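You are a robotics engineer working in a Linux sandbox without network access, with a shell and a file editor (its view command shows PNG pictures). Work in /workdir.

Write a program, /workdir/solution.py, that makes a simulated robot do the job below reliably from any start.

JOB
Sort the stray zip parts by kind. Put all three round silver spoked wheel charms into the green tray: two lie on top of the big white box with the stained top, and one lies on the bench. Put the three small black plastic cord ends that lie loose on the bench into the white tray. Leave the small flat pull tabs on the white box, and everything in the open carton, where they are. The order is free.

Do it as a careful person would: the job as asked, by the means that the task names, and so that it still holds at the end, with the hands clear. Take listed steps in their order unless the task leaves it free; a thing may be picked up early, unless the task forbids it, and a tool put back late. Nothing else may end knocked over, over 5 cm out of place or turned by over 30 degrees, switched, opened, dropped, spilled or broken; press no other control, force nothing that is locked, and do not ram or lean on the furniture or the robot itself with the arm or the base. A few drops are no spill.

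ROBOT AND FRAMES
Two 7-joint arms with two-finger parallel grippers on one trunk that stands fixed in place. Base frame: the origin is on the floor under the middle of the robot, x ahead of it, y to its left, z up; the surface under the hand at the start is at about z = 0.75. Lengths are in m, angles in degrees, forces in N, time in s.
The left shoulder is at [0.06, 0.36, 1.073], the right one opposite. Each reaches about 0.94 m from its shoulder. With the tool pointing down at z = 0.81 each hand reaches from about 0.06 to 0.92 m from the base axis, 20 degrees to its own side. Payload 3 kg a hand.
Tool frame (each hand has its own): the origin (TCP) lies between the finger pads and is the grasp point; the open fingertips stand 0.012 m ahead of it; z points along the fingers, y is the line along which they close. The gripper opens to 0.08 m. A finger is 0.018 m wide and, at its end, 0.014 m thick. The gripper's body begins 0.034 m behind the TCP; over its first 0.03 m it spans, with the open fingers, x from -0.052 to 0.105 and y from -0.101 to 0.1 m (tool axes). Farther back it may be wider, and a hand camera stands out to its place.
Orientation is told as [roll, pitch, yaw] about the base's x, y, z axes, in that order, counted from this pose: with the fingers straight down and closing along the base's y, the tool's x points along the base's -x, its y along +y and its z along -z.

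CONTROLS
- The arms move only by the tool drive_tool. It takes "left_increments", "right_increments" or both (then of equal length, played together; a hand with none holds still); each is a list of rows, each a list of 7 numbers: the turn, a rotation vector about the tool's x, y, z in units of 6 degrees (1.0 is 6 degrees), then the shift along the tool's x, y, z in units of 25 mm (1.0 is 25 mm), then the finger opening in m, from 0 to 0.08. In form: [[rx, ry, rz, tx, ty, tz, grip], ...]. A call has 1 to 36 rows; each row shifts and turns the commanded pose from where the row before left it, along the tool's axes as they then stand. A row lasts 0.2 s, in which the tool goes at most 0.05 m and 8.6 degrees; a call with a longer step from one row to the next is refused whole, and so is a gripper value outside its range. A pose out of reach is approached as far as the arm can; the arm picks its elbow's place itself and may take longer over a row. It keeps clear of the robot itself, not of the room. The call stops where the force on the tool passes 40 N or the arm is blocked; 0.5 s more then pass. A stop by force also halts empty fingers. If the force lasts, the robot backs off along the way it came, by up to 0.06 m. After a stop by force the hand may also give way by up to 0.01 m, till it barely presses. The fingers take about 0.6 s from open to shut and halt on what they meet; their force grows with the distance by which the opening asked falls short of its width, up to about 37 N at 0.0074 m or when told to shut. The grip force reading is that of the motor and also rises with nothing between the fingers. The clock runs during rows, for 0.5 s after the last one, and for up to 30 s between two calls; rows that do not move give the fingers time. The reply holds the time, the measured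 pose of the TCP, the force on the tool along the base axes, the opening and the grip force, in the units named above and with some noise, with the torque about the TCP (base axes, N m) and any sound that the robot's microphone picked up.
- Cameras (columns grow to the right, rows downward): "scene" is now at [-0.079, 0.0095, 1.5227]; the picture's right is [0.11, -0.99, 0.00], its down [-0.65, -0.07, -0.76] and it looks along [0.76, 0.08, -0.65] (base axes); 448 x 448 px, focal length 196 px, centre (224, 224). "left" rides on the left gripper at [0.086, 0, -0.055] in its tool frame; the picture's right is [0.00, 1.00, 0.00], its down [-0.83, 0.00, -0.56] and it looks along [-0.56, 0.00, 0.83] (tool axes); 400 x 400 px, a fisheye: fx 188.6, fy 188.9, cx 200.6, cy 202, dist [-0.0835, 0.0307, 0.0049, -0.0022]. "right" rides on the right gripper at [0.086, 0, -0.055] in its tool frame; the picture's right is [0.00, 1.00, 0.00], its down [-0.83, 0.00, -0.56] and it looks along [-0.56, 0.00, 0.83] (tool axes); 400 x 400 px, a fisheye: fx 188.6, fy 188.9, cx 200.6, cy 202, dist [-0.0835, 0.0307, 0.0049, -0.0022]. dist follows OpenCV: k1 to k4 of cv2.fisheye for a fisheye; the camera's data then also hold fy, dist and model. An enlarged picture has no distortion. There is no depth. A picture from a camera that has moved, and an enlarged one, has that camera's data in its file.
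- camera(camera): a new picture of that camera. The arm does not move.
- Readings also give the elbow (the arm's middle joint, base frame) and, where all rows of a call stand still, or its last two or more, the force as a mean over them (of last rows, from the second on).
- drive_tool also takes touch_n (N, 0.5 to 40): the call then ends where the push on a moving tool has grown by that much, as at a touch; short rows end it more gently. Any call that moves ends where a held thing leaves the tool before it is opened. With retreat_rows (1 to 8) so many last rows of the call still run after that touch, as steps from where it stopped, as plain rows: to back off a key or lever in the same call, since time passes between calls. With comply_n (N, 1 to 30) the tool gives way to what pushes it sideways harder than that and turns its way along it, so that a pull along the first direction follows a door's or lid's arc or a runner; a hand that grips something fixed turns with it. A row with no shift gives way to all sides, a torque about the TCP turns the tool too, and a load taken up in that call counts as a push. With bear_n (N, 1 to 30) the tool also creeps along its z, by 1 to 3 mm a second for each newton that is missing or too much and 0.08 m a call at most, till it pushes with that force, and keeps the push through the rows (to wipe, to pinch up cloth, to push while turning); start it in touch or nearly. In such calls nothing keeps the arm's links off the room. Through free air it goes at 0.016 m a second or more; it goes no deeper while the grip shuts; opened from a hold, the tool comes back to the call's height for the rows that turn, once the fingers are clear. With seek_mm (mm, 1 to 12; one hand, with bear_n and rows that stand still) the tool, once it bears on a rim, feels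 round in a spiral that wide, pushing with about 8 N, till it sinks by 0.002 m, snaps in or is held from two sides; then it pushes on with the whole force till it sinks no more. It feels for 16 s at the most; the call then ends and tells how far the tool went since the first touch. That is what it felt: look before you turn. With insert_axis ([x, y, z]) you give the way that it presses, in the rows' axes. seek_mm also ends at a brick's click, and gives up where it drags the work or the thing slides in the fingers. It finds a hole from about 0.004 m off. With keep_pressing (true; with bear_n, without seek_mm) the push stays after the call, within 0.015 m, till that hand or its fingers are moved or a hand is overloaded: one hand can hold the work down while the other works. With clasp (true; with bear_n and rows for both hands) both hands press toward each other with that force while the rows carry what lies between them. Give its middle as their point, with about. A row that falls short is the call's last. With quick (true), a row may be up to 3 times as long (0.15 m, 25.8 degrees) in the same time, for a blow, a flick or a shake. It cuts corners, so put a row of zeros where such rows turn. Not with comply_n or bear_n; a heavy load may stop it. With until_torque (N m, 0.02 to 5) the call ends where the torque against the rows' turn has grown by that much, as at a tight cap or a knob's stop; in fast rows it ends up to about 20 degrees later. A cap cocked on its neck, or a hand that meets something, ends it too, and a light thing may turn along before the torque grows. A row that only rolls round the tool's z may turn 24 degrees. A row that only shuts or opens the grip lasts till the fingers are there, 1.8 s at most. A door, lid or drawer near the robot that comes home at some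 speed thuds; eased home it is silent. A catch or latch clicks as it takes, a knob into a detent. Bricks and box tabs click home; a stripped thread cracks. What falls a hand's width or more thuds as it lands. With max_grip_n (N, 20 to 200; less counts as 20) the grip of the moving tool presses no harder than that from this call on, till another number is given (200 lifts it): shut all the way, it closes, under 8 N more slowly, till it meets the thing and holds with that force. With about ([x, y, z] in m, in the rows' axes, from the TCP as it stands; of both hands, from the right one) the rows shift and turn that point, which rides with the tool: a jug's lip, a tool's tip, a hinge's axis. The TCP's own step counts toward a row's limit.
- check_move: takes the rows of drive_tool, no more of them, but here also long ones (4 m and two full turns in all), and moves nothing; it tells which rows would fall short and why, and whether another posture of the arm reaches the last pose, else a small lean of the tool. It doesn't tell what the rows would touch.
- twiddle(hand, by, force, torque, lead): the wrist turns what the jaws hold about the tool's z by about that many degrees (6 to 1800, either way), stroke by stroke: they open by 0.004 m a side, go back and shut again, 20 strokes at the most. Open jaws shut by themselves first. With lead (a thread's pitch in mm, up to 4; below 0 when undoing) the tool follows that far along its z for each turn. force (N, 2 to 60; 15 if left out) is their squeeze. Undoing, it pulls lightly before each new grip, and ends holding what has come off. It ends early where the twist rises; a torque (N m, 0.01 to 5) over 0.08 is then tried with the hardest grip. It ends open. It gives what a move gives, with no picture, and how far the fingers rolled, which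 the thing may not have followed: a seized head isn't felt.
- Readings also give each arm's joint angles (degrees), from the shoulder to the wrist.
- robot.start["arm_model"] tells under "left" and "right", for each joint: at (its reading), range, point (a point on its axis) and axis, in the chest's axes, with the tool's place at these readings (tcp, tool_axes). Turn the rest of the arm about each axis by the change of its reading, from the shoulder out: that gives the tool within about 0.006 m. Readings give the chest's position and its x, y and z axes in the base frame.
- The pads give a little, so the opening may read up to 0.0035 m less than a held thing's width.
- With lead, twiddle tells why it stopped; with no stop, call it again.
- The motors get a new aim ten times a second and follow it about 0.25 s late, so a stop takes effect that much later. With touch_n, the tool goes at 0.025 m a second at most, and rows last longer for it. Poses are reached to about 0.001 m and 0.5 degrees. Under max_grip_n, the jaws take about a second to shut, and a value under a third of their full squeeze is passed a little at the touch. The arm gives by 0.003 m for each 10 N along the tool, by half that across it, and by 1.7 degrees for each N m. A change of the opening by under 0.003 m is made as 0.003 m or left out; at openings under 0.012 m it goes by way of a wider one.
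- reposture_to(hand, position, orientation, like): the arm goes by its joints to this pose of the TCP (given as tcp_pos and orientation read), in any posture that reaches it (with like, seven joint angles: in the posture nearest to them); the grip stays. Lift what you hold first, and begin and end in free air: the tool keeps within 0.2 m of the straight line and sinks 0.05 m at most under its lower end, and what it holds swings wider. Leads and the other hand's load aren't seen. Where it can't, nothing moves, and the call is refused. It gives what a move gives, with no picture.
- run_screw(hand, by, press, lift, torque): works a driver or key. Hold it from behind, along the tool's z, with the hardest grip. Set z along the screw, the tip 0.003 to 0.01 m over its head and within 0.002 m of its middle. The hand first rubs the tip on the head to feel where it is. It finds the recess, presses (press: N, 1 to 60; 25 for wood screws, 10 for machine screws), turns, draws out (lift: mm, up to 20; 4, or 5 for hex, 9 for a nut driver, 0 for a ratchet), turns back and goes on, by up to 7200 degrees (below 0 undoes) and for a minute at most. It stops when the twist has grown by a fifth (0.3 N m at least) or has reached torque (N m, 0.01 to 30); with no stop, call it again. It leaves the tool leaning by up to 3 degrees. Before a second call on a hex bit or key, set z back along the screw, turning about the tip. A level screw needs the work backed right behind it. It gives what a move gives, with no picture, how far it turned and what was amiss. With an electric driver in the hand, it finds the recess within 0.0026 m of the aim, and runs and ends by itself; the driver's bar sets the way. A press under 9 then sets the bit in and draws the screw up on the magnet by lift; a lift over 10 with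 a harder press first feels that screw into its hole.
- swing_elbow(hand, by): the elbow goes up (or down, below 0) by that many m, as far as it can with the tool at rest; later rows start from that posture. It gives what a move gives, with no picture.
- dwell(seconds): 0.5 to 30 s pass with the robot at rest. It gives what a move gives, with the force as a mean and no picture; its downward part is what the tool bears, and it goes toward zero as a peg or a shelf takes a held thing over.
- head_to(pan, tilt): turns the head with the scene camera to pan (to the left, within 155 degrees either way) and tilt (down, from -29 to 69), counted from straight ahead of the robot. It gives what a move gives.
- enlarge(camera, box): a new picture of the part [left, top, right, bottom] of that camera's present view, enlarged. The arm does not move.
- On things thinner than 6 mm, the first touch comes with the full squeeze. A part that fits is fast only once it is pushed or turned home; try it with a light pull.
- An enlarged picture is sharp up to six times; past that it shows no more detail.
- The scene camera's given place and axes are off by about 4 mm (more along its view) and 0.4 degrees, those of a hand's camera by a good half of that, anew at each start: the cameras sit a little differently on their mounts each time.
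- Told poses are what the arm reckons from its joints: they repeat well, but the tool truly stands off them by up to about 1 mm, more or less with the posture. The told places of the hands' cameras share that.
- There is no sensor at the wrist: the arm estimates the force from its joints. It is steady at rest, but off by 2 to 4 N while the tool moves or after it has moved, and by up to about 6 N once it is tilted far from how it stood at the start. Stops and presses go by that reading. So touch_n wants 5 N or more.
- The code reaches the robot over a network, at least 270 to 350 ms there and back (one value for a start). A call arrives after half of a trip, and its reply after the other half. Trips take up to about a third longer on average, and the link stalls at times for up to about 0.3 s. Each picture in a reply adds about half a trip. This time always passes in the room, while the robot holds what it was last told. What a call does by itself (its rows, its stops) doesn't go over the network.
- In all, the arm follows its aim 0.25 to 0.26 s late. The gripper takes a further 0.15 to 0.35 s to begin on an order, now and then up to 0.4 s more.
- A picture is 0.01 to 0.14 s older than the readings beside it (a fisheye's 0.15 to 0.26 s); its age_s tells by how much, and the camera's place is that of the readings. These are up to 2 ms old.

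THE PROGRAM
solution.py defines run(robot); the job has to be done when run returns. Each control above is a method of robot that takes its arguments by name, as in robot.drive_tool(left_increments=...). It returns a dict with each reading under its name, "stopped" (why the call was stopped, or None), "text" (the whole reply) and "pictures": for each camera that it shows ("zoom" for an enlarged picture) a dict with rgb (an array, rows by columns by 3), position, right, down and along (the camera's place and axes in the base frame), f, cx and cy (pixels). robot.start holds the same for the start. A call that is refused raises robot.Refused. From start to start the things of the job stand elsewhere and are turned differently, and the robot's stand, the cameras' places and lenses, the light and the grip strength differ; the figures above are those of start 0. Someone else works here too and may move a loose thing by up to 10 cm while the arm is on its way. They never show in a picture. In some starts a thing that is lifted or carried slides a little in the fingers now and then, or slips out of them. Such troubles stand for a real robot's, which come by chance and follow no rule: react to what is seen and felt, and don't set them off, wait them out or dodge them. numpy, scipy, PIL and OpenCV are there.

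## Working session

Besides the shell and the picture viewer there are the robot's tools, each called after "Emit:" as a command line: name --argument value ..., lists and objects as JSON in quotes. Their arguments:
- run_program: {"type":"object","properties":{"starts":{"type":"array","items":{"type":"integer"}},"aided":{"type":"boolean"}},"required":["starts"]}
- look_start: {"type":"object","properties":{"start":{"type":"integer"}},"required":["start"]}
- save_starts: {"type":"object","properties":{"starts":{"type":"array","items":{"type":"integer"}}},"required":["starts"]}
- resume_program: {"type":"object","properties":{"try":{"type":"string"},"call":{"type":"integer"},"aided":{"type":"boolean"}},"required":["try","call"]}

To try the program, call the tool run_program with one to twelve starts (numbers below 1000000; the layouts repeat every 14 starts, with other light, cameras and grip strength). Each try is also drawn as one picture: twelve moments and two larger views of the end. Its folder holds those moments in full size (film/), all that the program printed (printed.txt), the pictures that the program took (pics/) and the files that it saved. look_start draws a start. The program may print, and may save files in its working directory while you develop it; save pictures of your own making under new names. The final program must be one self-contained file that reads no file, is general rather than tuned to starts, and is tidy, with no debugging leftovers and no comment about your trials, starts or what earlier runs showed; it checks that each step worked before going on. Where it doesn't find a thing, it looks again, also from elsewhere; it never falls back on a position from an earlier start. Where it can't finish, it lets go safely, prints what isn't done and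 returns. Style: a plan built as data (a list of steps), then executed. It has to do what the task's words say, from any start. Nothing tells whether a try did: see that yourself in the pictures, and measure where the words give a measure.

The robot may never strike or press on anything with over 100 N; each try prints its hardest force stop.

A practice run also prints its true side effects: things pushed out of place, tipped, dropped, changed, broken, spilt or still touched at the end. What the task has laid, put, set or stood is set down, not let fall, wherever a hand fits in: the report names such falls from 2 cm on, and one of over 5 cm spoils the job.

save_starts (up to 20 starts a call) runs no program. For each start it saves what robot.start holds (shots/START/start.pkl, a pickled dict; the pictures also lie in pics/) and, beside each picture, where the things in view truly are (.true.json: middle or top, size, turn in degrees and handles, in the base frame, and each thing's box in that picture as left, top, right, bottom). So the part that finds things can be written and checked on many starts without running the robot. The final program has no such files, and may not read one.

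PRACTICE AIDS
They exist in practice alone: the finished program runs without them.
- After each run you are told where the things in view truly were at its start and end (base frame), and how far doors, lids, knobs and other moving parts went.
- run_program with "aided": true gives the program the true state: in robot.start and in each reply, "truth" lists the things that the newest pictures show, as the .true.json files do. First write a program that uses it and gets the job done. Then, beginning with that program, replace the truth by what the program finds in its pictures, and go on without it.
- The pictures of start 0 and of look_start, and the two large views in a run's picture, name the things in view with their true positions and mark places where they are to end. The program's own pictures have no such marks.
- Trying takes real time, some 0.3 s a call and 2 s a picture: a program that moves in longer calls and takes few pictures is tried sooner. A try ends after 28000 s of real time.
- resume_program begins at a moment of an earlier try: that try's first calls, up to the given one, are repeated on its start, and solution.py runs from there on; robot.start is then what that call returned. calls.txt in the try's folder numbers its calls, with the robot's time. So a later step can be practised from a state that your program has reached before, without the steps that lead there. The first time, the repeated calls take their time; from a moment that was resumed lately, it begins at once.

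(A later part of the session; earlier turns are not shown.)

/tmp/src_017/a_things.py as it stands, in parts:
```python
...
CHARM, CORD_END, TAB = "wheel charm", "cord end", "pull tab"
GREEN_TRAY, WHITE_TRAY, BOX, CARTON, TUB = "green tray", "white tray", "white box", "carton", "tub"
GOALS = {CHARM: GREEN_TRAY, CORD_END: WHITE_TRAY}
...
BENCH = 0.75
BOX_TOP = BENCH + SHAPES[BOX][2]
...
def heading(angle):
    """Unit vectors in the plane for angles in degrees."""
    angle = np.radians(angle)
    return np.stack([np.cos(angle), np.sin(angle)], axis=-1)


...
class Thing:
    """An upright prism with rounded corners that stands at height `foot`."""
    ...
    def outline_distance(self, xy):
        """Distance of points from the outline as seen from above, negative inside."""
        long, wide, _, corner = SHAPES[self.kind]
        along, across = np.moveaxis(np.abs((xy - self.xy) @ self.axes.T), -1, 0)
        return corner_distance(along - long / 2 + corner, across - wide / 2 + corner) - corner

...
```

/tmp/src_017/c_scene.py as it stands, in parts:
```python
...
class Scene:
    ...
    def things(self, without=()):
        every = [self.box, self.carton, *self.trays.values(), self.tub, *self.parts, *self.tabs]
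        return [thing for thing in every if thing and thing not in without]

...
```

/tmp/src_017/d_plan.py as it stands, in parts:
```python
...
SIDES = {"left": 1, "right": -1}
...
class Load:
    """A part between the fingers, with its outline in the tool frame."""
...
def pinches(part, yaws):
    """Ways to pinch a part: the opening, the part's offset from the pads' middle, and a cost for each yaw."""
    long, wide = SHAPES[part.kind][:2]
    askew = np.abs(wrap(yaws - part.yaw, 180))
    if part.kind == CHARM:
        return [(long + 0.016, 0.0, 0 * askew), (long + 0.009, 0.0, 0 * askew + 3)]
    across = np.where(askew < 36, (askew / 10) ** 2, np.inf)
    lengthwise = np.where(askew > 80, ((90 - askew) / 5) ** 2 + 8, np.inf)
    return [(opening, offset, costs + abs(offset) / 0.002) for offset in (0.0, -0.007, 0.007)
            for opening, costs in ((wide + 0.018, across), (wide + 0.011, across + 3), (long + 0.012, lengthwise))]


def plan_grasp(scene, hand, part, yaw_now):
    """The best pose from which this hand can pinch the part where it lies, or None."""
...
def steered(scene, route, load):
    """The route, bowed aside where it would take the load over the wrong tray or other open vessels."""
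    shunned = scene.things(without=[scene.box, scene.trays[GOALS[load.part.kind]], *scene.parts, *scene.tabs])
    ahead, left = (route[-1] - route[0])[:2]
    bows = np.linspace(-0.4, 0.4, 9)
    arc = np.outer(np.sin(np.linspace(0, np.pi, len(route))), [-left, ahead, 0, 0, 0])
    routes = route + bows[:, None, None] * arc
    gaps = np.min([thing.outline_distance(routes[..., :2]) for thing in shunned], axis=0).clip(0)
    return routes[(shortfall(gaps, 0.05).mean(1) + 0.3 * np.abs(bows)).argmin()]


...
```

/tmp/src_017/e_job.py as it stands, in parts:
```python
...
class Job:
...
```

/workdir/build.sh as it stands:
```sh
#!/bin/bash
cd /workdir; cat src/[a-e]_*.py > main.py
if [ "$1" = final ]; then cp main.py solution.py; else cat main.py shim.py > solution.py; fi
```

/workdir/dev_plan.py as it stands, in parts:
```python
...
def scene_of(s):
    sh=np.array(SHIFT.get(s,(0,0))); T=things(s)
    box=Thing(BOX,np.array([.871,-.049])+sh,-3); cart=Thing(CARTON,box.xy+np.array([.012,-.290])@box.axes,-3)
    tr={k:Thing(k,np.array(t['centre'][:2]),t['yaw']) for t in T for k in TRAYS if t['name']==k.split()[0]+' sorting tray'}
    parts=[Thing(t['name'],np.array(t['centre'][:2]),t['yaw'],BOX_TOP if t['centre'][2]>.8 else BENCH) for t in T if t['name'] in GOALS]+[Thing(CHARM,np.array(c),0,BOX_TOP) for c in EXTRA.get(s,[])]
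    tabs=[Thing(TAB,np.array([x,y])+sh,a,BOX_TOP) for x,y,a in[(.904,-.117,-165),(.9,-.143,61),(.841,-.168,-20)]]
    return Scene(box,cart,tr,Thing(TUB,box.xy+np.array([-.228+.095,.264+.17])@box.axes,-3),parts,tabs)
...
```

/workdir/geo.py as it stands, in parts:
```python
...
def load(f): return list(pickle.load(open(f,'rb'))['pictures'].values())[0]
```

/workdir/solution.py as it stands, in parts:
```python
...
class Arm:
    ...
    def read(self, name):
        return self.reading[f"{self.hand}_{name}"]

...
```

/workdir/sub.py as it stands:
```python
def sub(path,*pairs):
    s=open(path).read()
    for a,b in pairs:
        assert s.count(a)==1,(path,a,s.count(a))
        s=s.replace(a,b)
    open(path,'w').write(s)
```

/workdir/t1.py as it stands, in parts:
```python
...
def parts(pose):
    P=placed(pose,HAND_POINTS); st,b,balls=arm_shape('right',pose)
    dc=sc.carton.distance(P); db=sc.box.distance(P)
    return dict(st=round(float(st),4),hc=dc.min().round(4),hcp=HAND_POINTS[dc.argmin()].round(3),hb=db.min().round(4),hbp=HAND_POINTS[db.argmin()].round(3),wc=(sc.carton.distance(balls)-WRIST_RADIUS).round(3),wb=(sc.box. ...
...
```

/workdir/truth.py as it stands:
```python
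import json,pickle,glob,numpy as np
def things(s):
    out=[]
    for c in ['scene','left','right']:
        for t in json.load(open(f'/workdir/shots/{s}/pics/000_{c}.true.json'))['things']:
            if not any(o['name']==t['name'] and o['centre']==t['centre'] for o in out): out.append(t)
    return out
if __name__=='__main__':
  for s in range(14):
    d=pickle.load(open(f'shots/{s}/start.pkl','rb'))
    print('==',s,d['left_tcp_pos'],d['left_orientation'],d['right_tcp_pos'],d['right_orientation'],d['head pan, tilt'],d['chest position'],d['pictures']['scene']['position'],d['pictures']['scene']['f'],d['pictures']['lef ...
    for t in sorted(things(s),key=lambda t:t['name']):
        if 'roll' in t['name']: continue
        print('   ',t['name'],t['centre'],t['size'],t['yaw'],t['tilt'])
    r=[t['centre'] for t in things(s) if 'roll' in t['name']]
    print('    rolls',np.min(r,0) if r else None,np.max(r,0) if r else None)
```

View /workdir/pics/v.png

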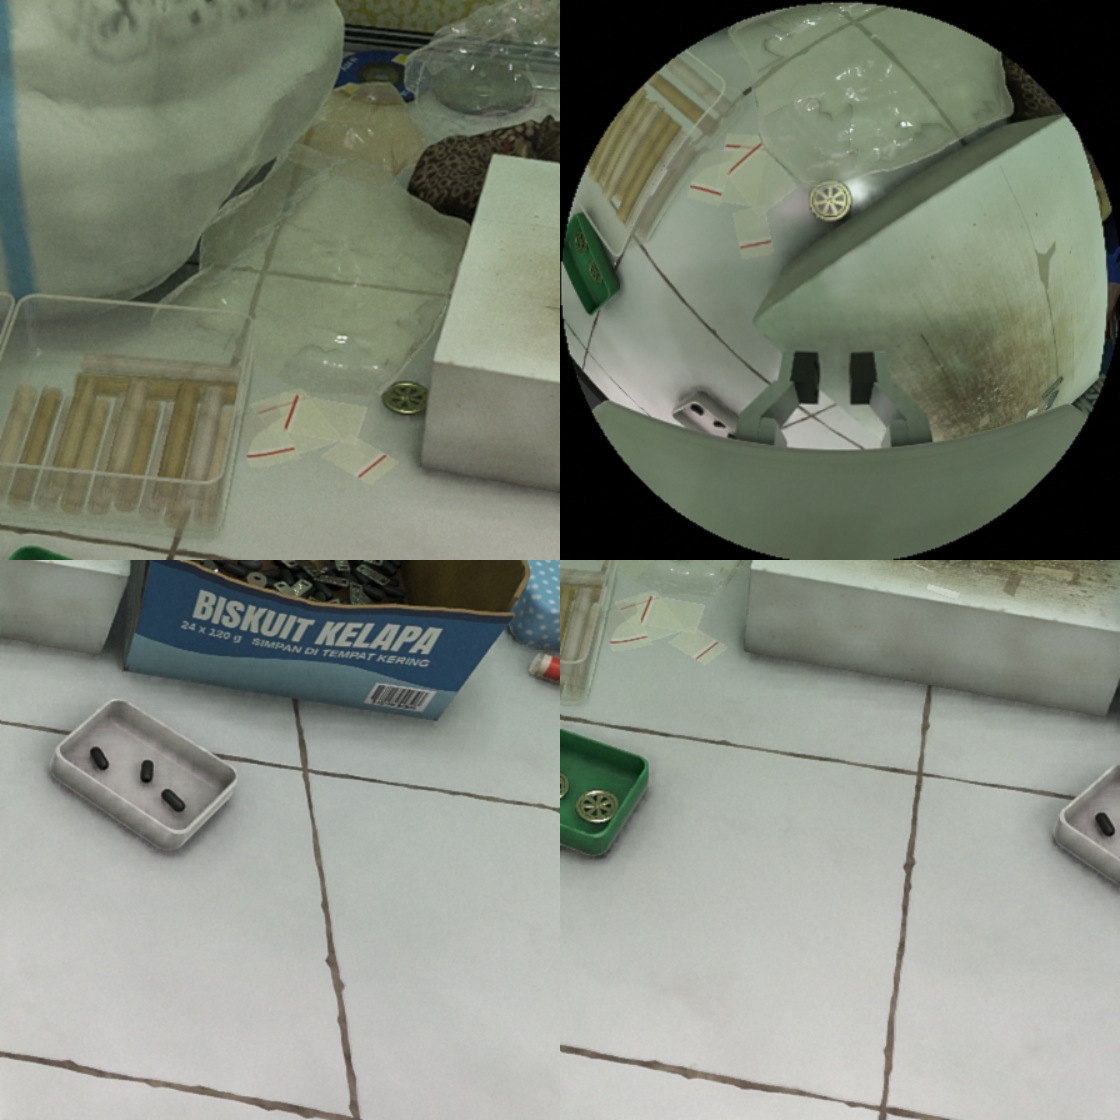

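```bash
cd /workdir && cat > t24.py <<'E'
import os; os.environ['OMP_NUM_THREADS']='1'; os.environ['OPENBLAS_NUM_THREADS']='1'
from dev_plan import *
from multiprocessing import Pool
def one(a):
    s,x,y=a; sc=scene_of(s); sc.parts=[]; 
    for t in sc.trays.values(): t.xy=t.xy-[.3,0]
    p=Thing(CHARM,sc.box.xy+np.array([x,y])@sc.box.axes,0,BENCH)
    if min(t.outline_distance(p.xy) for t in (sc.box,sc.carton,sc.tub))<0.016: return '#'
    sc.parts.append(p); m=[plan_grasp(sc,h,p,0) for h in SIDES]
    return 'B' if all(m) else 'l' if m[0] else 'r' if m[1] else 'X'
if __name__=='__main__':
    xs=-.1185-np.array([-.08,-.04,0,.018,.025,.035,.05,.07,.085,.1,.12]); ys=np.arange(.24,-.25,-.035)
    for s in(0,12):
        with Pool(2) as P: R=P.map(one,[(s,x,y) for x in xs for y in ys])
        print(s,ys.round(2))
        for i,x in enumerate(xs): print('%6.3f'%(-.1185-x),' '.join(R[i*len(ys):(i+1)*len(ys)]))
E
time python t24.py
```

```text
0 [ 0.24  0.2   0.17  0.13  0.1   0.06  0.03 -0.01 -0.04 -0.08 -0.11 -0.15
 -0.18 -0.22]
-0.080 X X X # # # # # # # # # # #
-0.040 l X X # # # # # # # # # # #
 0.000 l X X # # # # # # # # # # #
 0.018 l l X X X X X X X X X # # #
 0.025 l l X B B B B B B X X # # #
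 0.035 l l l B B B B B B B X # # #
 0.050 l l B B B B B B B B B # # #
 0.070 l B B B B B B B B B B B X X
 0.085 B B B B B B B B B B B B B r
 0.100 B B B B B B B B B B B B B B
 0.120 B B B B B B B B B B B B B B
12 [ 0.24  0.2   0.17  0.13  0.1   0.06  0.03 -0.01 -0.04 -0.08 -0.11 -0.15
 -0.18 -0.22]
-0.080 X X X # # # # # # # # # # #
-0.040 X X X # # # # # # # # # # #
 0.000 X X X # # # # # # # # # # #
 0.018 l l X X X X X X X X X # # #
 0.025 l l X B B B B r r X X # # #
 0.035 l l l B B B B B B B X # # #
 0.050 l l B B B B B B B B B # # #
 0.070 l B B B B B B B B B B r X X
 0.085 l B B B B B B B B B B r r r
 0.100 B B B B B B B B B B B r r r
 0.120 B B B B B B B B B B B B B r
real	0m33.377s
user	0m59.271s
sys	0m4.065s
```

```bash
cd /workdir && python - <<'E'
from sub import sub
sub('src/d_plan.py',
('''    """The route, bowed aside where it would take the load over the wrong tray or other open vessels."""
    shunned = scene.things(without=[scene.box, scene.trays[GOALS[load.part.kind]], *scene.parts, *scene.tabs])
''','''    """The route, bowed aside where it would take the load over other open vessels or along the box's side."""
    shunned = scene.things(without=[scene.box, scene.trays[GOALS[load.part.kind]], *scene.parts, *scene.tabs])
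    shunned.append(replace(scene.box, xy=2 * scene.box.xy - scene.carton.xy))  # the ground opposite the carton
'''),
('''        return [(long + 0.016, 0.0, 0 * askew), (long + 0.009, 0.0, 0 * askew + 3)]
''','''        return [(long + margin, offset, 0 * askew + cost)
                for margin, offset, cost in ((0.016, 0.0, 0), (0.009, 0.0, 3), (0.016, 0.006, 15))]
'''))
E
./build.sh final; python t24.py | head -14; cat > t25.py <<'E'
from dev_plan import *
import cv2
ims=[]
for s in range(14):
    j=Job.__new__(Job); j.scene=sc=scene_of(s)
    x,y=np.meshgrid(np.arange(1.05,.38,-.002),np.arange(.42,-.4,-.002),indexing='ij'); xy=np.dstack([x,y]); im=np.full(x.shape+(3,),255,np.uint8)
    for t in sc.things(): im[t.outline_distance(xy)<0]={GREEN_TRAY:(0,160,0),CARTON:(200,120,0),TUB:(120,200,220),BOX:(215,215,215),WHITE_TRAY:(170,170,170)}.get(t.kind,(0,0,0))
    for p in [p for p in sc.parts if p.foot==BOX_TOP]:
        tr=sc.trays[GREEN_TRAY]
        for yaw in(0,180):
            a=np.r_[p.xy,.89,0,0]; g=np.r_[tr.xy+.058*heading(yaw),.81,0,0]
            r=steered(sc,np.linspace(a,g,14),Load(p,None,0,0))
            cv2.polylines(im,[np.int32(np.c_[(.42-r[:,1])/.002,(1.05-r[:,0])/.002])],False,(0,0,255),1)
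    ims.append(cv2.resize(im,(300,246),interpolation=cv2.INTER_AREA))
ims.append(0*ims[0]); cv2.imwrite('pics/v.png',np.vstack([np.hstack(ims[i:i+5]) for i in(0,5,10)]))
E
python t25.py; sed -n '105,135p' runs/017_start100/calls.txt | tr '\n' ';'; ls runs/017_start100/pics | grep -E "(left|right).png" | tr '\n' ' '
```

```text
0 [ 0.24  0.2   0.17  0.13  0.1   0.06  0.03 -0.01 -0.04 -0.08 -0.11 -0.15
 -0.18 -0.22]
-0.080 X X X # # # # # # # # # # #
-0.040 l X X # # # # # # # # # # #
 0.000 l X X # # # # # # # # # # #
 0.018 l l X B B B B B B X X # # #
 0.025 l l l B B B B B B X X # # #
 0.035 l l B B B B B B B B X # # #
 0.050 l l B B B B B B B B B # # #
 0.070 B B B B B B B B B B B B B r
 0.085 B B B B B B B B B B B B B r
 0.100 B B B B B B B B B B B B B B
 0.120 B B B B B B B B B B B B B B
12 [ 0.24  0.2   0.17  0.13  0.1   0.06  0.03 -0.01 -0.04 -0.08 -0.11 -0.15
105 282.3 s drive_tool;106 286.7 s reposture_to;107 293.1 s drive_tool;108 293.4 s camera;109 305.2 s drive_tool;110 306.6 s drive_tool;111 307.0 s camera;112 309.3 s drive_tool;113 311.6 s drive_tool;114 314.0 s drive_tool;115 315.8 s drive_tool;116 317.4 s drive_tool;117 318.8 s drive_tool;118 321.1 s drive_tool;119 326.2 s reposture_to;120 327.7 s head_to;121 328.0 s camera;122 328.6 s enlarge;123 329.1 s enlarge;124 329.6 s enlarge;125 330.2 s enlarge;126 330.7 s enlarge;127 347.1 s drive_tool;128 347.5 s camera;129 357.1 s drive_tool;130 357.4 s camera;131 366.5 s drive_tool;132 366.9 s camera;133 369.5 s drive_tool;134 371.8 s drive_tool;135 374.0 s drive_tool;000_left.png 000_right.png 013_right.png 018_left.png 021_left.png 030_left.png 041_left.png 047_right.png 056_right.png 067_right.png 070_right.png 080_right.png 090_right.png 093_right.png 101_right.png 110_right.png 112_right.png 120_right.png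 129_right.png 134_left.png 138_left.png 157_right.png 159_right.png 162_right.png 169_right.png 178_right.png 
```

View /workdir/pics/v.png

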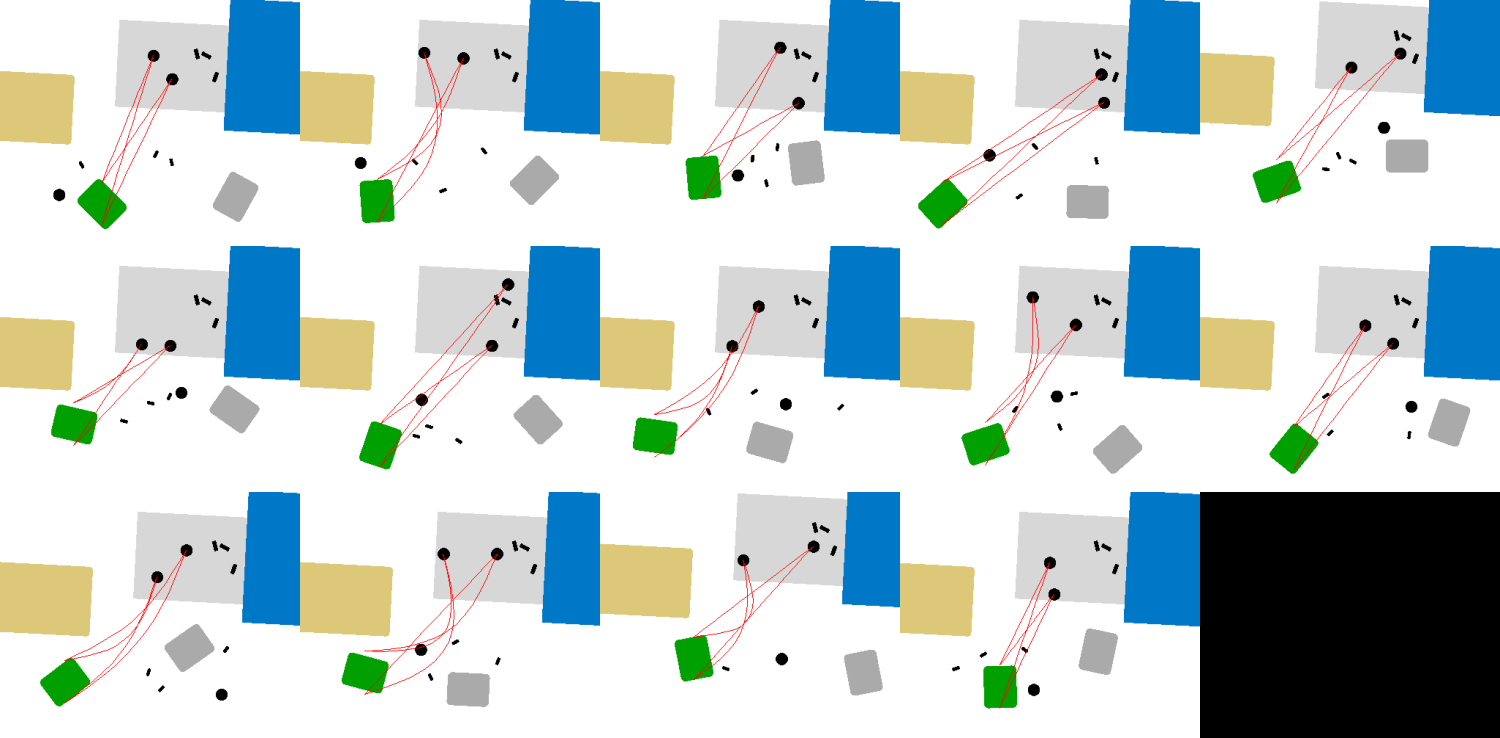

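```bash
cd /workdir && awk 'length>115' solution.py | wc -l && wc -l solution.py && python -c "import ast;ast.parse(open('solution.py').read());print('ok')" && diff /tmp/solution_017.py solution.py; cat brief.sh; ls runs | tail -15
```

```text
0
1164 solution.py
ok
574c574,575
<         return [(long + 0.016, 0.0, 0 * askew), (long + 0.009, 0.0, 0 * askew + 3)]
---
>         return [(long + margin, offset, 0 * askew + cost)
>                 for margin, offset, cost in ((0.016, 0.0, 0), (0.009, 0.0, 3), (0.016, 0.006, 15))]
711c712
<     """The route, bowed aside where it would take the load over the wrong tray or other open vessels."""
---
>     """The route, bowed aside where it would take the load over other open vessels or along the box's side."""
712a714
>     shunned.append(replace(scene.box, xy=2 * scene.box.xy - scene.carton.xy))  # the ground opposite the carton
#!/bin/bash
for d in $(ls -dv runs/$1_*); do echo "== $d $(grep -c SURVEY $d/printed.txt) surveys $(grep CPU $d/printed.txt)"; grep -v -E "^ |^pick_up|^put_in|^CPU|^$" $d/printed.txt | cut -c1-150; done
016_start89
016_start91
016_start95
017_start100
017_start101
017_start102
017_start103
017_start104
017_start105
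017_start106
017_start107
017_start108
017_start109
017_start110
017_start111
```

```bash
cd /workdir && cat solution.py | sed -n 1,420p
```

```text
"""Sorts stray zip parts: wheel charms into the green tray, cord ends into the white tray.

The head camera surveys the bench, a plan is built from what it shows, and every step of the plan
looks again with the hand's camera before it acts. A step that goes wrong leads to a new survey and
a new plan. Lengths are in m and angles in degrees, in the base frame.
"""
from dataclasses import dataclass, field, replace

import cv2
import numpy as np
from scipy import ndimage
from scipy.spatial.transform import Rotation

# ---------------------------------------------------------------------------------------- things

CHARM, CORD_END, TAB = "wheel charm", "cord end", "pull tab"
GREEN_TRAY, WHITE_TRAY, BOX, CARTON, TUB = "green tray", "white tray", "white box", "carton", "tub"

GOALS = {CHARM: GREEN_TRAY, CORD_END: WHITE_TRAY}
PARTS_OF_A_KIND = 3

SHAPES = {  # length, width, height, corner radius
    CHARM: (0.033, 0.033, 0.004, 0.0165),
    CORD_END: (0.021, 0.009, 0.009, 0.003),
    TAB: (0.028, 0.011, 0.002, 0.002),
    GREEN_TRAY: (0.115, 0.090, 0.026, 0.012),
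    WHITE_TRAY: (0.115, 0.090, 0.026, 0.012),
    BOX: (0.237, 0.300, 0.090, 0.002),
    CARTON: (0.360, 0.280, 0.143, 0.002),
    TUB: (0.190, 0.340, 0.055, 0.010),  # with its open lid
}
TRAYS = (GREEN_TRAY, WHITE_TRAY)
TRAY_WALL, TRAY_FLOOR = 0.003, 0.004
BENCH = 0.75
BOX_TOP = BENCH + SHAPES[BOX][2]


class Trouble(Exception):
    """A step did not work out; the bench has to be looked at anew."""


def heading(angle):
    """Unit vectors in the plane for angles in degrees."""
    angle = np.radians(angle)
    return np.stack([np.cos(angle), np.sin(angle)], axis=-1)


def bearing(vector):
    """Angles in degrees of vectors in the plane."""
    return np.degrees(np.arctan2(vector[..., 1], vector[..., 0]))


def length(vector):
    return np.linalg.norm(vector, axis=-1)


def wrap(angle, period=360):
    return (angle + period / 2) % period - period / 2


def grid(*axes):
    """All combinations of the axes' values, as one flat array for each axis."""
    return [values.ravel() for values in np.meshgrid(*axes, indexing="ij")]


@dataclass(eq=False)
class Thing:
    """An upright prism with rounded corners that stands at height `foot`."""
    kind: str
    xy: np.ndarray
    yaw: float = 0.0
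    foot: float = BENCH
    score: float = 1.0

    @property
    def top(self):
        return self.foot + SHAPES[self.kind][2]

    @property
    def axes(self):
        return heading(np.array([self.yaw, self.yaw + 90]))

    def outline_distance(self, xy):
        """Distance of points from the outline as seen from above, negative inside."""
        long, wide, _, corner = SHAPES[self.kind]
        along, across = np.moveaxis(np.abs((xy - self.xy) @ self.axes.T), -1, 0)
        return corner_distance(along - long / 2 + corner, across - wide / 2 + corner) - corner

    def distance(self, points):
        """Distance of sets of points from the solid; a set within a tray is measured against its wall."""
        beside = self.outline_distance(points[..., :2])
        if self.kind in TRAYS:
            beside = np.where(beside.mean(-1, keepdims=True) < 0, -TRAY_WALL - beside, beside)
        return corner_distance(beside, points[..., 2] - self.top)

    def contains(self, xy):
        return bool(self.outline_distance(xy) < 0)


def corner_distance(a, b):
    """Signed distance from the quarter plane a < 0, b < 0."""
    return np.hypot(np.maximum(a, 0), np.maximum(b, 0)) + np.minimum(np.maximum(a, b), 0)


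# ---------------------------------------------------------------------------------------- seeing

MATCH_NEEDED = {CHARM: 0.45, CORD_END: 0.5, TAB: 0.55, GREEN_TRAY: 0.55, WHITE_TRAY: 0.55, BOX: 0.4}
CAMERA_ON_HAND = np.array([0.086, 0.0, -0.055])
FINGERTIP = 0.012  # how far the fingertips stand ahead of the TCP
FINGER_HALF_WIDTH, FINGER_THICKNESS, FINGER_FLARE, WIDEST = 0.009, 0.014, 0.4, 0.08


def project(picture, points):
    """Pixel columns and rows of points, and whether the picture shows them."""
    ray = points - picture["position"]
    x, y, z = (ray @ picture[axis] for axis in ("right", "down", "along"))
    if picture.get("model") == "fisheye":
        off_axis = np.hypot(x, y) + 1e-9
        angle = np.arctan2(off_axis, z)
        scale = angle * np.polyval([*picture["dist"][::-1], 1], angle ** 2) / off_axis
        shown = angle < np.radians(60)
    else:
        scale = 1 / np.maximum(z, 1e-3)
        shown = z > 0
    col = picture["cx"] + picture["f"] * x * scale - 0.5
    row = picture["cy"] + picture.get("fy", picture["f"]) * y * scale - 0.5
    rows, cols = picture["rgb"].shape[:2]
    shown &= (col > 2) & (col < cols - 3) & (row > 2) & (row < rows - 3)
    if "hand" in picture:
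        shown &= ~behind_hand(ray, *picture["hand"])
    return col, row, shown


def behind_hand(ray, tool_axes, opening, holding):
    """Whether the gripper, or a part in it, blocks these rays of its own camera."""
    x, y, z = np.moveaxis(ray @ tool_axes, -1, 0)
    to_fingers = (CAMERA_ON_HAND[0] - FINGER_HALF_WIDTH) / np.maximum(-x, 1e-6)
    ahead, aside = CAMERA_ON_HAND[2] + z * to_fingers, np.abs(y) * to_fingers
    fingers = (ahead < FINGERTIP + 0.004) & (aside < opening / 2 + 0.03)
    part = holding & (ahead < FINGERTIP + 0.025) & (aside < opening / 2 + 0.005)
    return fingers | part | (ahead < -0.02)


class TopView:
    """Pictures redrawn as from straight above, true to scale for things at height z."""

    def __init__(self, pictures, area, z, cell=0.001):
        self.low, self.cell = np.asarray(area[0], float), cell
        x, y = np.meshgrid(*(np.arange(low, high, cell) for low, high in zip(*area)))
        self.xy = np.dstack([x, y])
        points = np.dstack([x, y, np.full_like(x, z)])
        self.rgb = np.zeros(points.shape, np.float32)
        self.shown = np.zeros(x.shape, bool)
        for picture in pictures:
            col, row, shown = project(picture, points)
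            blur = 0.4 * cell * picture["f"] / length(points.mean((0, 1)) - picture["position"])
            rgb = cv2.GaussianBlur(picture["rgb"].astype(np.float32), (0, 0), max(blur, 0.3))
            drawn = cv2.remap(rgb, col.astype(np.float32), row.astype(np.float32), cv2.INTER_CUBIC,
                              borderMode=cv2.BORDER_REPLICATE)
            self.rgb[~self.shown] = drawn[~self.shown].clip(0, 255)
            self.shown |= shown

    def offsets(self, radius):
        """The cells' places in a square filter kernel of that radius."""
        steps = np.arange(-int(radius / self.cell) - 1, int(radius / self.cell) + 2) * self.cell
        return np.dstack(np.meshgrid(steps, steps))

    def colour(self):
        """The colours as shares of the colour of the brighter surfaces in view, which are white."""
        seen = self.rgb[self.shown] if self.shown.any() else self.rgb.reshape(-1, 3)
        level = seen.sum(-1)
        return self.rgb / (np.median(seen[level >= np.median(level)], axis=0) + 1)

    def edges(self):
        """Edges as complex numbers: twice their normal's angle, and a size that saturates at 1."""
        smooth = cv2.GaussianBlur(np.log(self.rgb + 20), (0, 0), 0.8)
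        down, right = np.gradient(smooth, axis=(0, 1))
        slope = ((right + 1j * down) ** 2).mean(-1)
        inside = ndimage.binary_erosion(self.shown, iterations=2)
        noise = np.median(np.abs(slope[inside])) if inside.any() else 1
        slope = ndimage.gaussian_filter(slope * inside, 0.8)
        return slope / (np.abs(slope) + 4 * noise + 1e-4)

    def outline_match(self, edges, kind, yaw, inset=0.0):
        """For every cell, how well the edges agree with the outline of such a thing lying there."""
        offsets = self.offsets(np.hypot(*SHAPES[kind][:2]) / 2 + 3 * self.cell)
        distance = Thing(kind, np.zeros(2), yaw).outline_distance(offsets) + inset
        down, right = np.gradient(distance)
        weight = np.exp(-0.5 * (distance / self.cell) ** 2)
        weight /= weight.sum()
        normal = np.exp(2j * np.arctan2(down, right))
        match = correlate(edges.real, weight * normal.real) + correlate(edges.imag, weight * normal.imag)
        return match if self.shown.all() else match / np.maximum(correlate(self.shown, weight), 0.8)

    def peaks(self, score, least, apart):
        """Cells (row, column) of the score's peaks, the highest first."""
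        tops = (score > least) & (score == ndimage.maximum_filter(score, int(2 * apart / self.cell) + 1))
        return sorted(zip(*np.nonzero(tops)), key=lambda cell: -score[cell])


def correlate(image, kernel):
    return cv2.filter2D(image.astype(np.float32), -1, kernel.astype(np.float32),
                        borderType=cv2.BORDER_CONSTANT)


def around(xy, radius):
    return xy - radius, xy + radius


def surface_match(view, kind):
    """For every cell, how much of what lies round it has the colour of such a tray or box."""
    red, green, blue = np.moveaxis(view.colour(), -1, 0)
    coloured = green > 1.12 * np.maximum(red, blue)
    if kind != GREEN_TRAY:
        coloured = ~coloured & (np.minimum(red, green) > 0.3)
    disc = length(view.offsets(0.45 * min(SHAPES[kind][:2]))) < 0.45 * min(SHAPES[kind][:2])
    return correlate(coloured & view.shown, disc) / np.maximum(correlate(view.shown, disc), 0.3 * disc.sum())


def best_outline(pictures, kind, area, yaws, insets, cell, allowed):
    """The place and turn at which the top of a box, or the rim of a tray, fits best."""
    view = TopView(pictures, area, BENCH + SHAPES[kind][2], cell)
    edges = view.edges()
    possible = allowed(view.xy) * np.clip(surface_match(view, kind) / 0.6, 0, 1)
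    best = Thing(kind, view.xy[0, 0], score=0.0)
    for yaw, inset in zip(*grid(yaws, insets)):
        score = possible * view.outline_match(edges, kind, yaw, inset)
        place = np.unravel_index(score.argmax(), score.shape)
        if score[place] > best.score:
            best = Thing(kind, view.xy[place], float(yaw), BENCH, float(score[place]))
    return best


def refit(pictures, thing, leeway):
    """A tray or box, fitted finely close to where it is believed to be."""
    area = around(thing.xy, np.hypot(*SHAPES[thing.kind][:2]) / 2 + leeway + 0.01)
    if thing.kind in TRAYS:  # either edge of the rim may be the clearer one
        cell, turns, insets = 0.001, np.arange(-4, 5), [-0.001, 0.001, 0.0035]
    else:
        cell, turns, insets = 0.002, np.arange(-2, 2.1, 0.5), [0.0]
    return best_outline(pictures, thing.kind, area, thing.yaw + turns, insets, cell,
                        lambda xy: length(xy - thing.xy) < leeway)


def find_container(pictures, kind, area, others=()):
    """The tray or box of that kind in the area, clear of the other things, or None."""
    def free(xy):
        gaps = [other.outline_distance(xy) > 0.03 for other in others]
        return np.all(gaps, axis=0) if gaps else np.ones(xy.shape[:2], bool)

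    cell, step, inset = (0.0025, 6, 0.002) if kind in TRAYS else (0.005, 3, 0.0)
    rough = best_outline(pictures, kind, area, np.arange(-90, 90, step), [inset], cell, free)
    found = refit(pictures, rough, 0.012)
    return found if found.score > MATCH_NEEDED[kind] else None


def largest_patch(view, coloured, box):
    """The cells of the largest coloured patch, along and across the box's axes, or None."""
    labels, count = ndimage.label(ndimage.binary_opening(view.shown & coloured, iterations=2))
    if count == 0:
        return None
    return ((view.xy[labels == 1 + np.bincount(labels.ravel())[1:].argmax()] - box.xy) @ box.axes.T).T


def find_carton(pictures, box):
    """The blue carton against a side of the box, placed by the top of its front, which leans out; or None."""
    view = TopView(pictures, (box.xy - [0.4, 0.45], box.xy + [-0.05, 0.45]), BENCH + SHAPES[CARTON][2], 0.003)
    red, _, blue = np.moveaxis(view.colour(), -1, 0)
    beside_box = np.abs((view.xy - box.xy) @ box.axes[1]) < SHAPES[BOX][1] / 2 + 0.7 * SHAPES[CARTON][1]
    front = largest_patch(view, beside_box & (blue > 1.35 * red + 0.03), box)
    if front is None:
        return None
    place = [np.percentile(front[0], 97) + SHAPES[CARTON][0] / 2,
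             np.sign(np.median(front[1])) * (SHAPES[BOX][1] + SHAPES[CARTON][1]) / 2]
    return Thing(CARTON, box.xy + place @ box.axes, box.yaw)


def find_tub(pictures, box, carton):
    """The clear tub on the other side of the box, told by the tan rolls in it, or None."""
    side = np.sign((box.xy - carton.xy) @ box.axes[1])
    view = TopView(pictures, around(box.xy + [-0.13, 0.36 * side] @ box.axes, 0.14), BENCH + 0.01, 0.002)
    red, _, blue = np.moveaxis(view.colour(), -1, 0)
    rolls = largest_patch(view, ndimage.binary_closing(blue < 0.8 * red, iterations=4), box)
    if rolls is None:
        return None
    corner = np.percentile(rolls * [[1], [side]], 1, axis=1) - [0.04, 0.028]
    return Thing(TUB, box.xy + (corner + np.array(SHAPES[TUB][:2]) / 2) * [1, side] @ box.axes, box.yaw)


def find_charms(pictures, area, foot):
    """Wheels: a round rim about eight spokes."""
    view = TopView(pictures, area, foot + SHAPES[CHARM][2])
    offsets = view.offsets(0.014)
    ring = np.exp(-0.5 * ((length(offsets) - 0.0085) / 0.002) ** 2)
    ring /= ring.sum()
    grey = np.log(view.rgb.mean(-1) + 20)
    detail = grey - cv2.GaussianBlur(grey, (0, 0), 3)
    wave = ring * np.exp(8j * np.radians(bearing(offsets)))
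    spokes = np.hypot(correlate(detail, wave.real), correlate(detail, wave.imag))
    spokes /= np.sqrt(np.maximum(correlate(detail ** 2, ring), 0) / 2 + 1e-4)
    rim = ndimage.maximum_filter(view.outline_match(view.edges(), CHARM, 0), 3)
    score = np.sqrt(spokes * np.maximum(rim, 0)) * (correlate(view.shown, ring) > 0.9)
    found = []
    for cell in view.peaks(score, MATCH_NEEDED[CHARM], 0.014):
        near = (length(view.xy - view.xy[cell]) < 0.0035) * np.maximum(spokes - 0.6 * spokes[cell], 0)
        found.append(Thing(CHARM, np.tensordot(near, view.xy, 2) / near.sum(), 0.0, foot, float(score[cell])))
    return found


def find_cord_ends(pictures, area, foot):
    """Small black oblongs, wider than the joints of the tiles, with a lighter surface round them."""
    view = TopView(pictures, area, foot + SHAPES[CORD_END][2] / 2)
    colour = cv2.GaussianBlur(view.colour().astype(np.float32), (0, 0), 0.8)
    level = colour.max(-1)
    ground = cv2.medianBlur((level * 128).clip(0, 255).astype(np.uint8), 41) / 128
    dark = (level < 0.55 * ground) & (level - colour.min(-1) < 0.06 + 0.2 * level)
    dark = ndimage.binary_opening(ndimage.binary_fill_holes(dark), length(view.offsets(0.003)) < 0.0032)
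    labels, _ = ndimage.label(dark)
    found = []
    for label, cells in enumerate(ndimage.find_objects(labels), 1):
        cells = tuple(slice(max(part.start - 10, 0), part.stop + 10) for part in cells)
        blob = labels[cells] == label
        away = ndimage.distance_transform_edt(~blob) * view.cell
        border = (away > 0.003) & (away < 0.008)
        if blob.sum() * view.cell ** 2 < 7e-5 or not view.shown[cells][away < 0.003].all():
            continue
        xy = view.xy[cells][blob]
        spread, axes = np.linalg.eigh(np.cov(xy.T))
        wide, long = np.sqrt(13 * spread)
        darkness = 1 - np.median(level[cells][blob]) / (np.percentile(level[cells][border], 30) + 1e-6)
        if 0.006 < wide < 0.018 and 0.014 < long < 0.03 and darkness > MATCH_NEEDED[CORD_END]:
            found.append(Thing(CORD_END, xy.mean(0), float(bearing(axes[:, 1])), foot, float(darkness)))
    return sorted(found, key=lambda thing: -thing.score)


def find_tabs(pictures, area):
    """Flat oblongs on top of the box."""
    view = TopView(pictures, area, BOX_TOP + SHAPES[TAB][2])
    edges, yaws = view.edges(), np.arange(0, 180, 10)
    scores = np.array([view.outline_match(edges, TAB, yaw) for yaw in yaws])
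    score, turn = scores.max(0), scores.argmax(0)
    return [Thing(TAB, view.xy[cell], float(yaws[turn[cell]]), BOX_TOP, float(score[cell]))
            for cell in view.peaks(score, MATCH_NEEDED[TAB], 0.009)]


@dataclass
class Scene:
    """Where the things are believed to be."""
    box: Thing
    carton: Thing
    trays: dict
    tub: Thing = None
    parts: list = field(default_factory=list)
    tabs: list = field(default_factory=list)
    misses: list = field(default_factory=list)  # poses at which a pinch has failed

    def things(self, without=()):
        every = [self.box, self.carton, *self.trays.values(), self.tub, *self.parts, *self.tabs]
        return [thing for thing in every if thing and thing not in without]

    def in_its_tray(self, part):
        return part.foot < BOX_TOP and self.trays[GOALS[part.kind]].contains(part.xy)

    def strays(self):
        return [part for part in self.parts if not self.in_its_tray(part)]

    def count(self, kind):
        return sum(part.kind == kind for part in self.parts)

    def hidden(self, xy, eye):
        """Whether the box or the carton stands on this spot of the bench, or between it and the eye."""
        line = np.linspace([*xy, BENCH + 0.004], eye, 200)
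        return any(solid.distance(line).min() < 0.002 for solid in (self.box, self.carton))

    def move_box(self, box):
        """Takes over a better place for the box, and shifts what lies on it or stands beside it."""
        for thing in self.things(without=[self.box, *self.trays.values(),
                                          *(part for part in self.parts if part.foot < BOX_TOP)]):
            thing.xy = box.xy + (thing.xy - self.box.xy) @ self.box.axes.T @ box.axes
            thing.yaw += box.yaw - self.box.yaw
        self.box = box

    def find_on_box(self, pictures):
        """The charms on the box; the tabs beside them are noted."""
        area = around(self.box.xy, 0.18)
        charms = [charm for charm in find_charms(pictures, area, BOX_TOP) if self.box.contains(charm.xy)]
        tabs = [tab for tab in find_tabs(pictures, area) if self.box.outline_distance(tab.xy) < -0.01]
        tabs += [old for old in self.tabs if all(length(old.xy - tab.xy) > 0.01 for tab in tabs)]
        self.tabs = [tab for tab in tabs if all(length(tab.xy - charm.xy) > 0.021 for charm in charms)]
        return charms

    def find_on_bench(self, pictures, area):
        """The charms and cord ends on the bench and in the trays."""
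        eye = pictures[0]["position"]
        charms = find_charms(pictures, area, BENCH)
        cord_ends = [cord_end for cord_end in find_cord_ends(pictures, area, BENCH)
                     if all(length(cord_end.xy - charm.xy) > 0.014 for charm in charms)]
        parts = [part for part in charms + cord_ends if not self.hidden(part.xy, eye)]
        for part in parts:
            if any(tray.contains(part.xy) for tray in self.trays.values()):
                part.xy = part.xy + (eye[:2] - part.xy) * TRAY_FLOOR / (eye[2] - part.top)
                part.foot += TRAY_FLOOR
        return parts

    def follow(self, found):
        """Matches found parts with known ones, adds the new ones, and returns the parts seen."""
        seen = []
        for reach in (0.025, 0.13):
            pairs = [(length(new.xy - old.xy), i, old) for i, new in enumerate(found) for old in self.parts
                     if new.kind == old.kind and (new.foot == BOX_TOP) == (old.foot == BOX_TOP)]
            taken = set()
            for gap, i, old in sorted(pairs, key=lambda pair: pair[0]):
                if gap < reach and i not in taken and old not in seen:
                    old.xy, old.yaw, old.foot = found[i].xy, found[i].yaw, found[i].foot
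                    seen.append(old)
                    taken.add(i)
            found = [new for i, new in enumerate(found) if i not in taken]
        for new in sorted(found, key=lambda part: -part.score):
            if self.count(new.kind) < PARTS_OF_A_KIND:
                self.parts.append(new)
```

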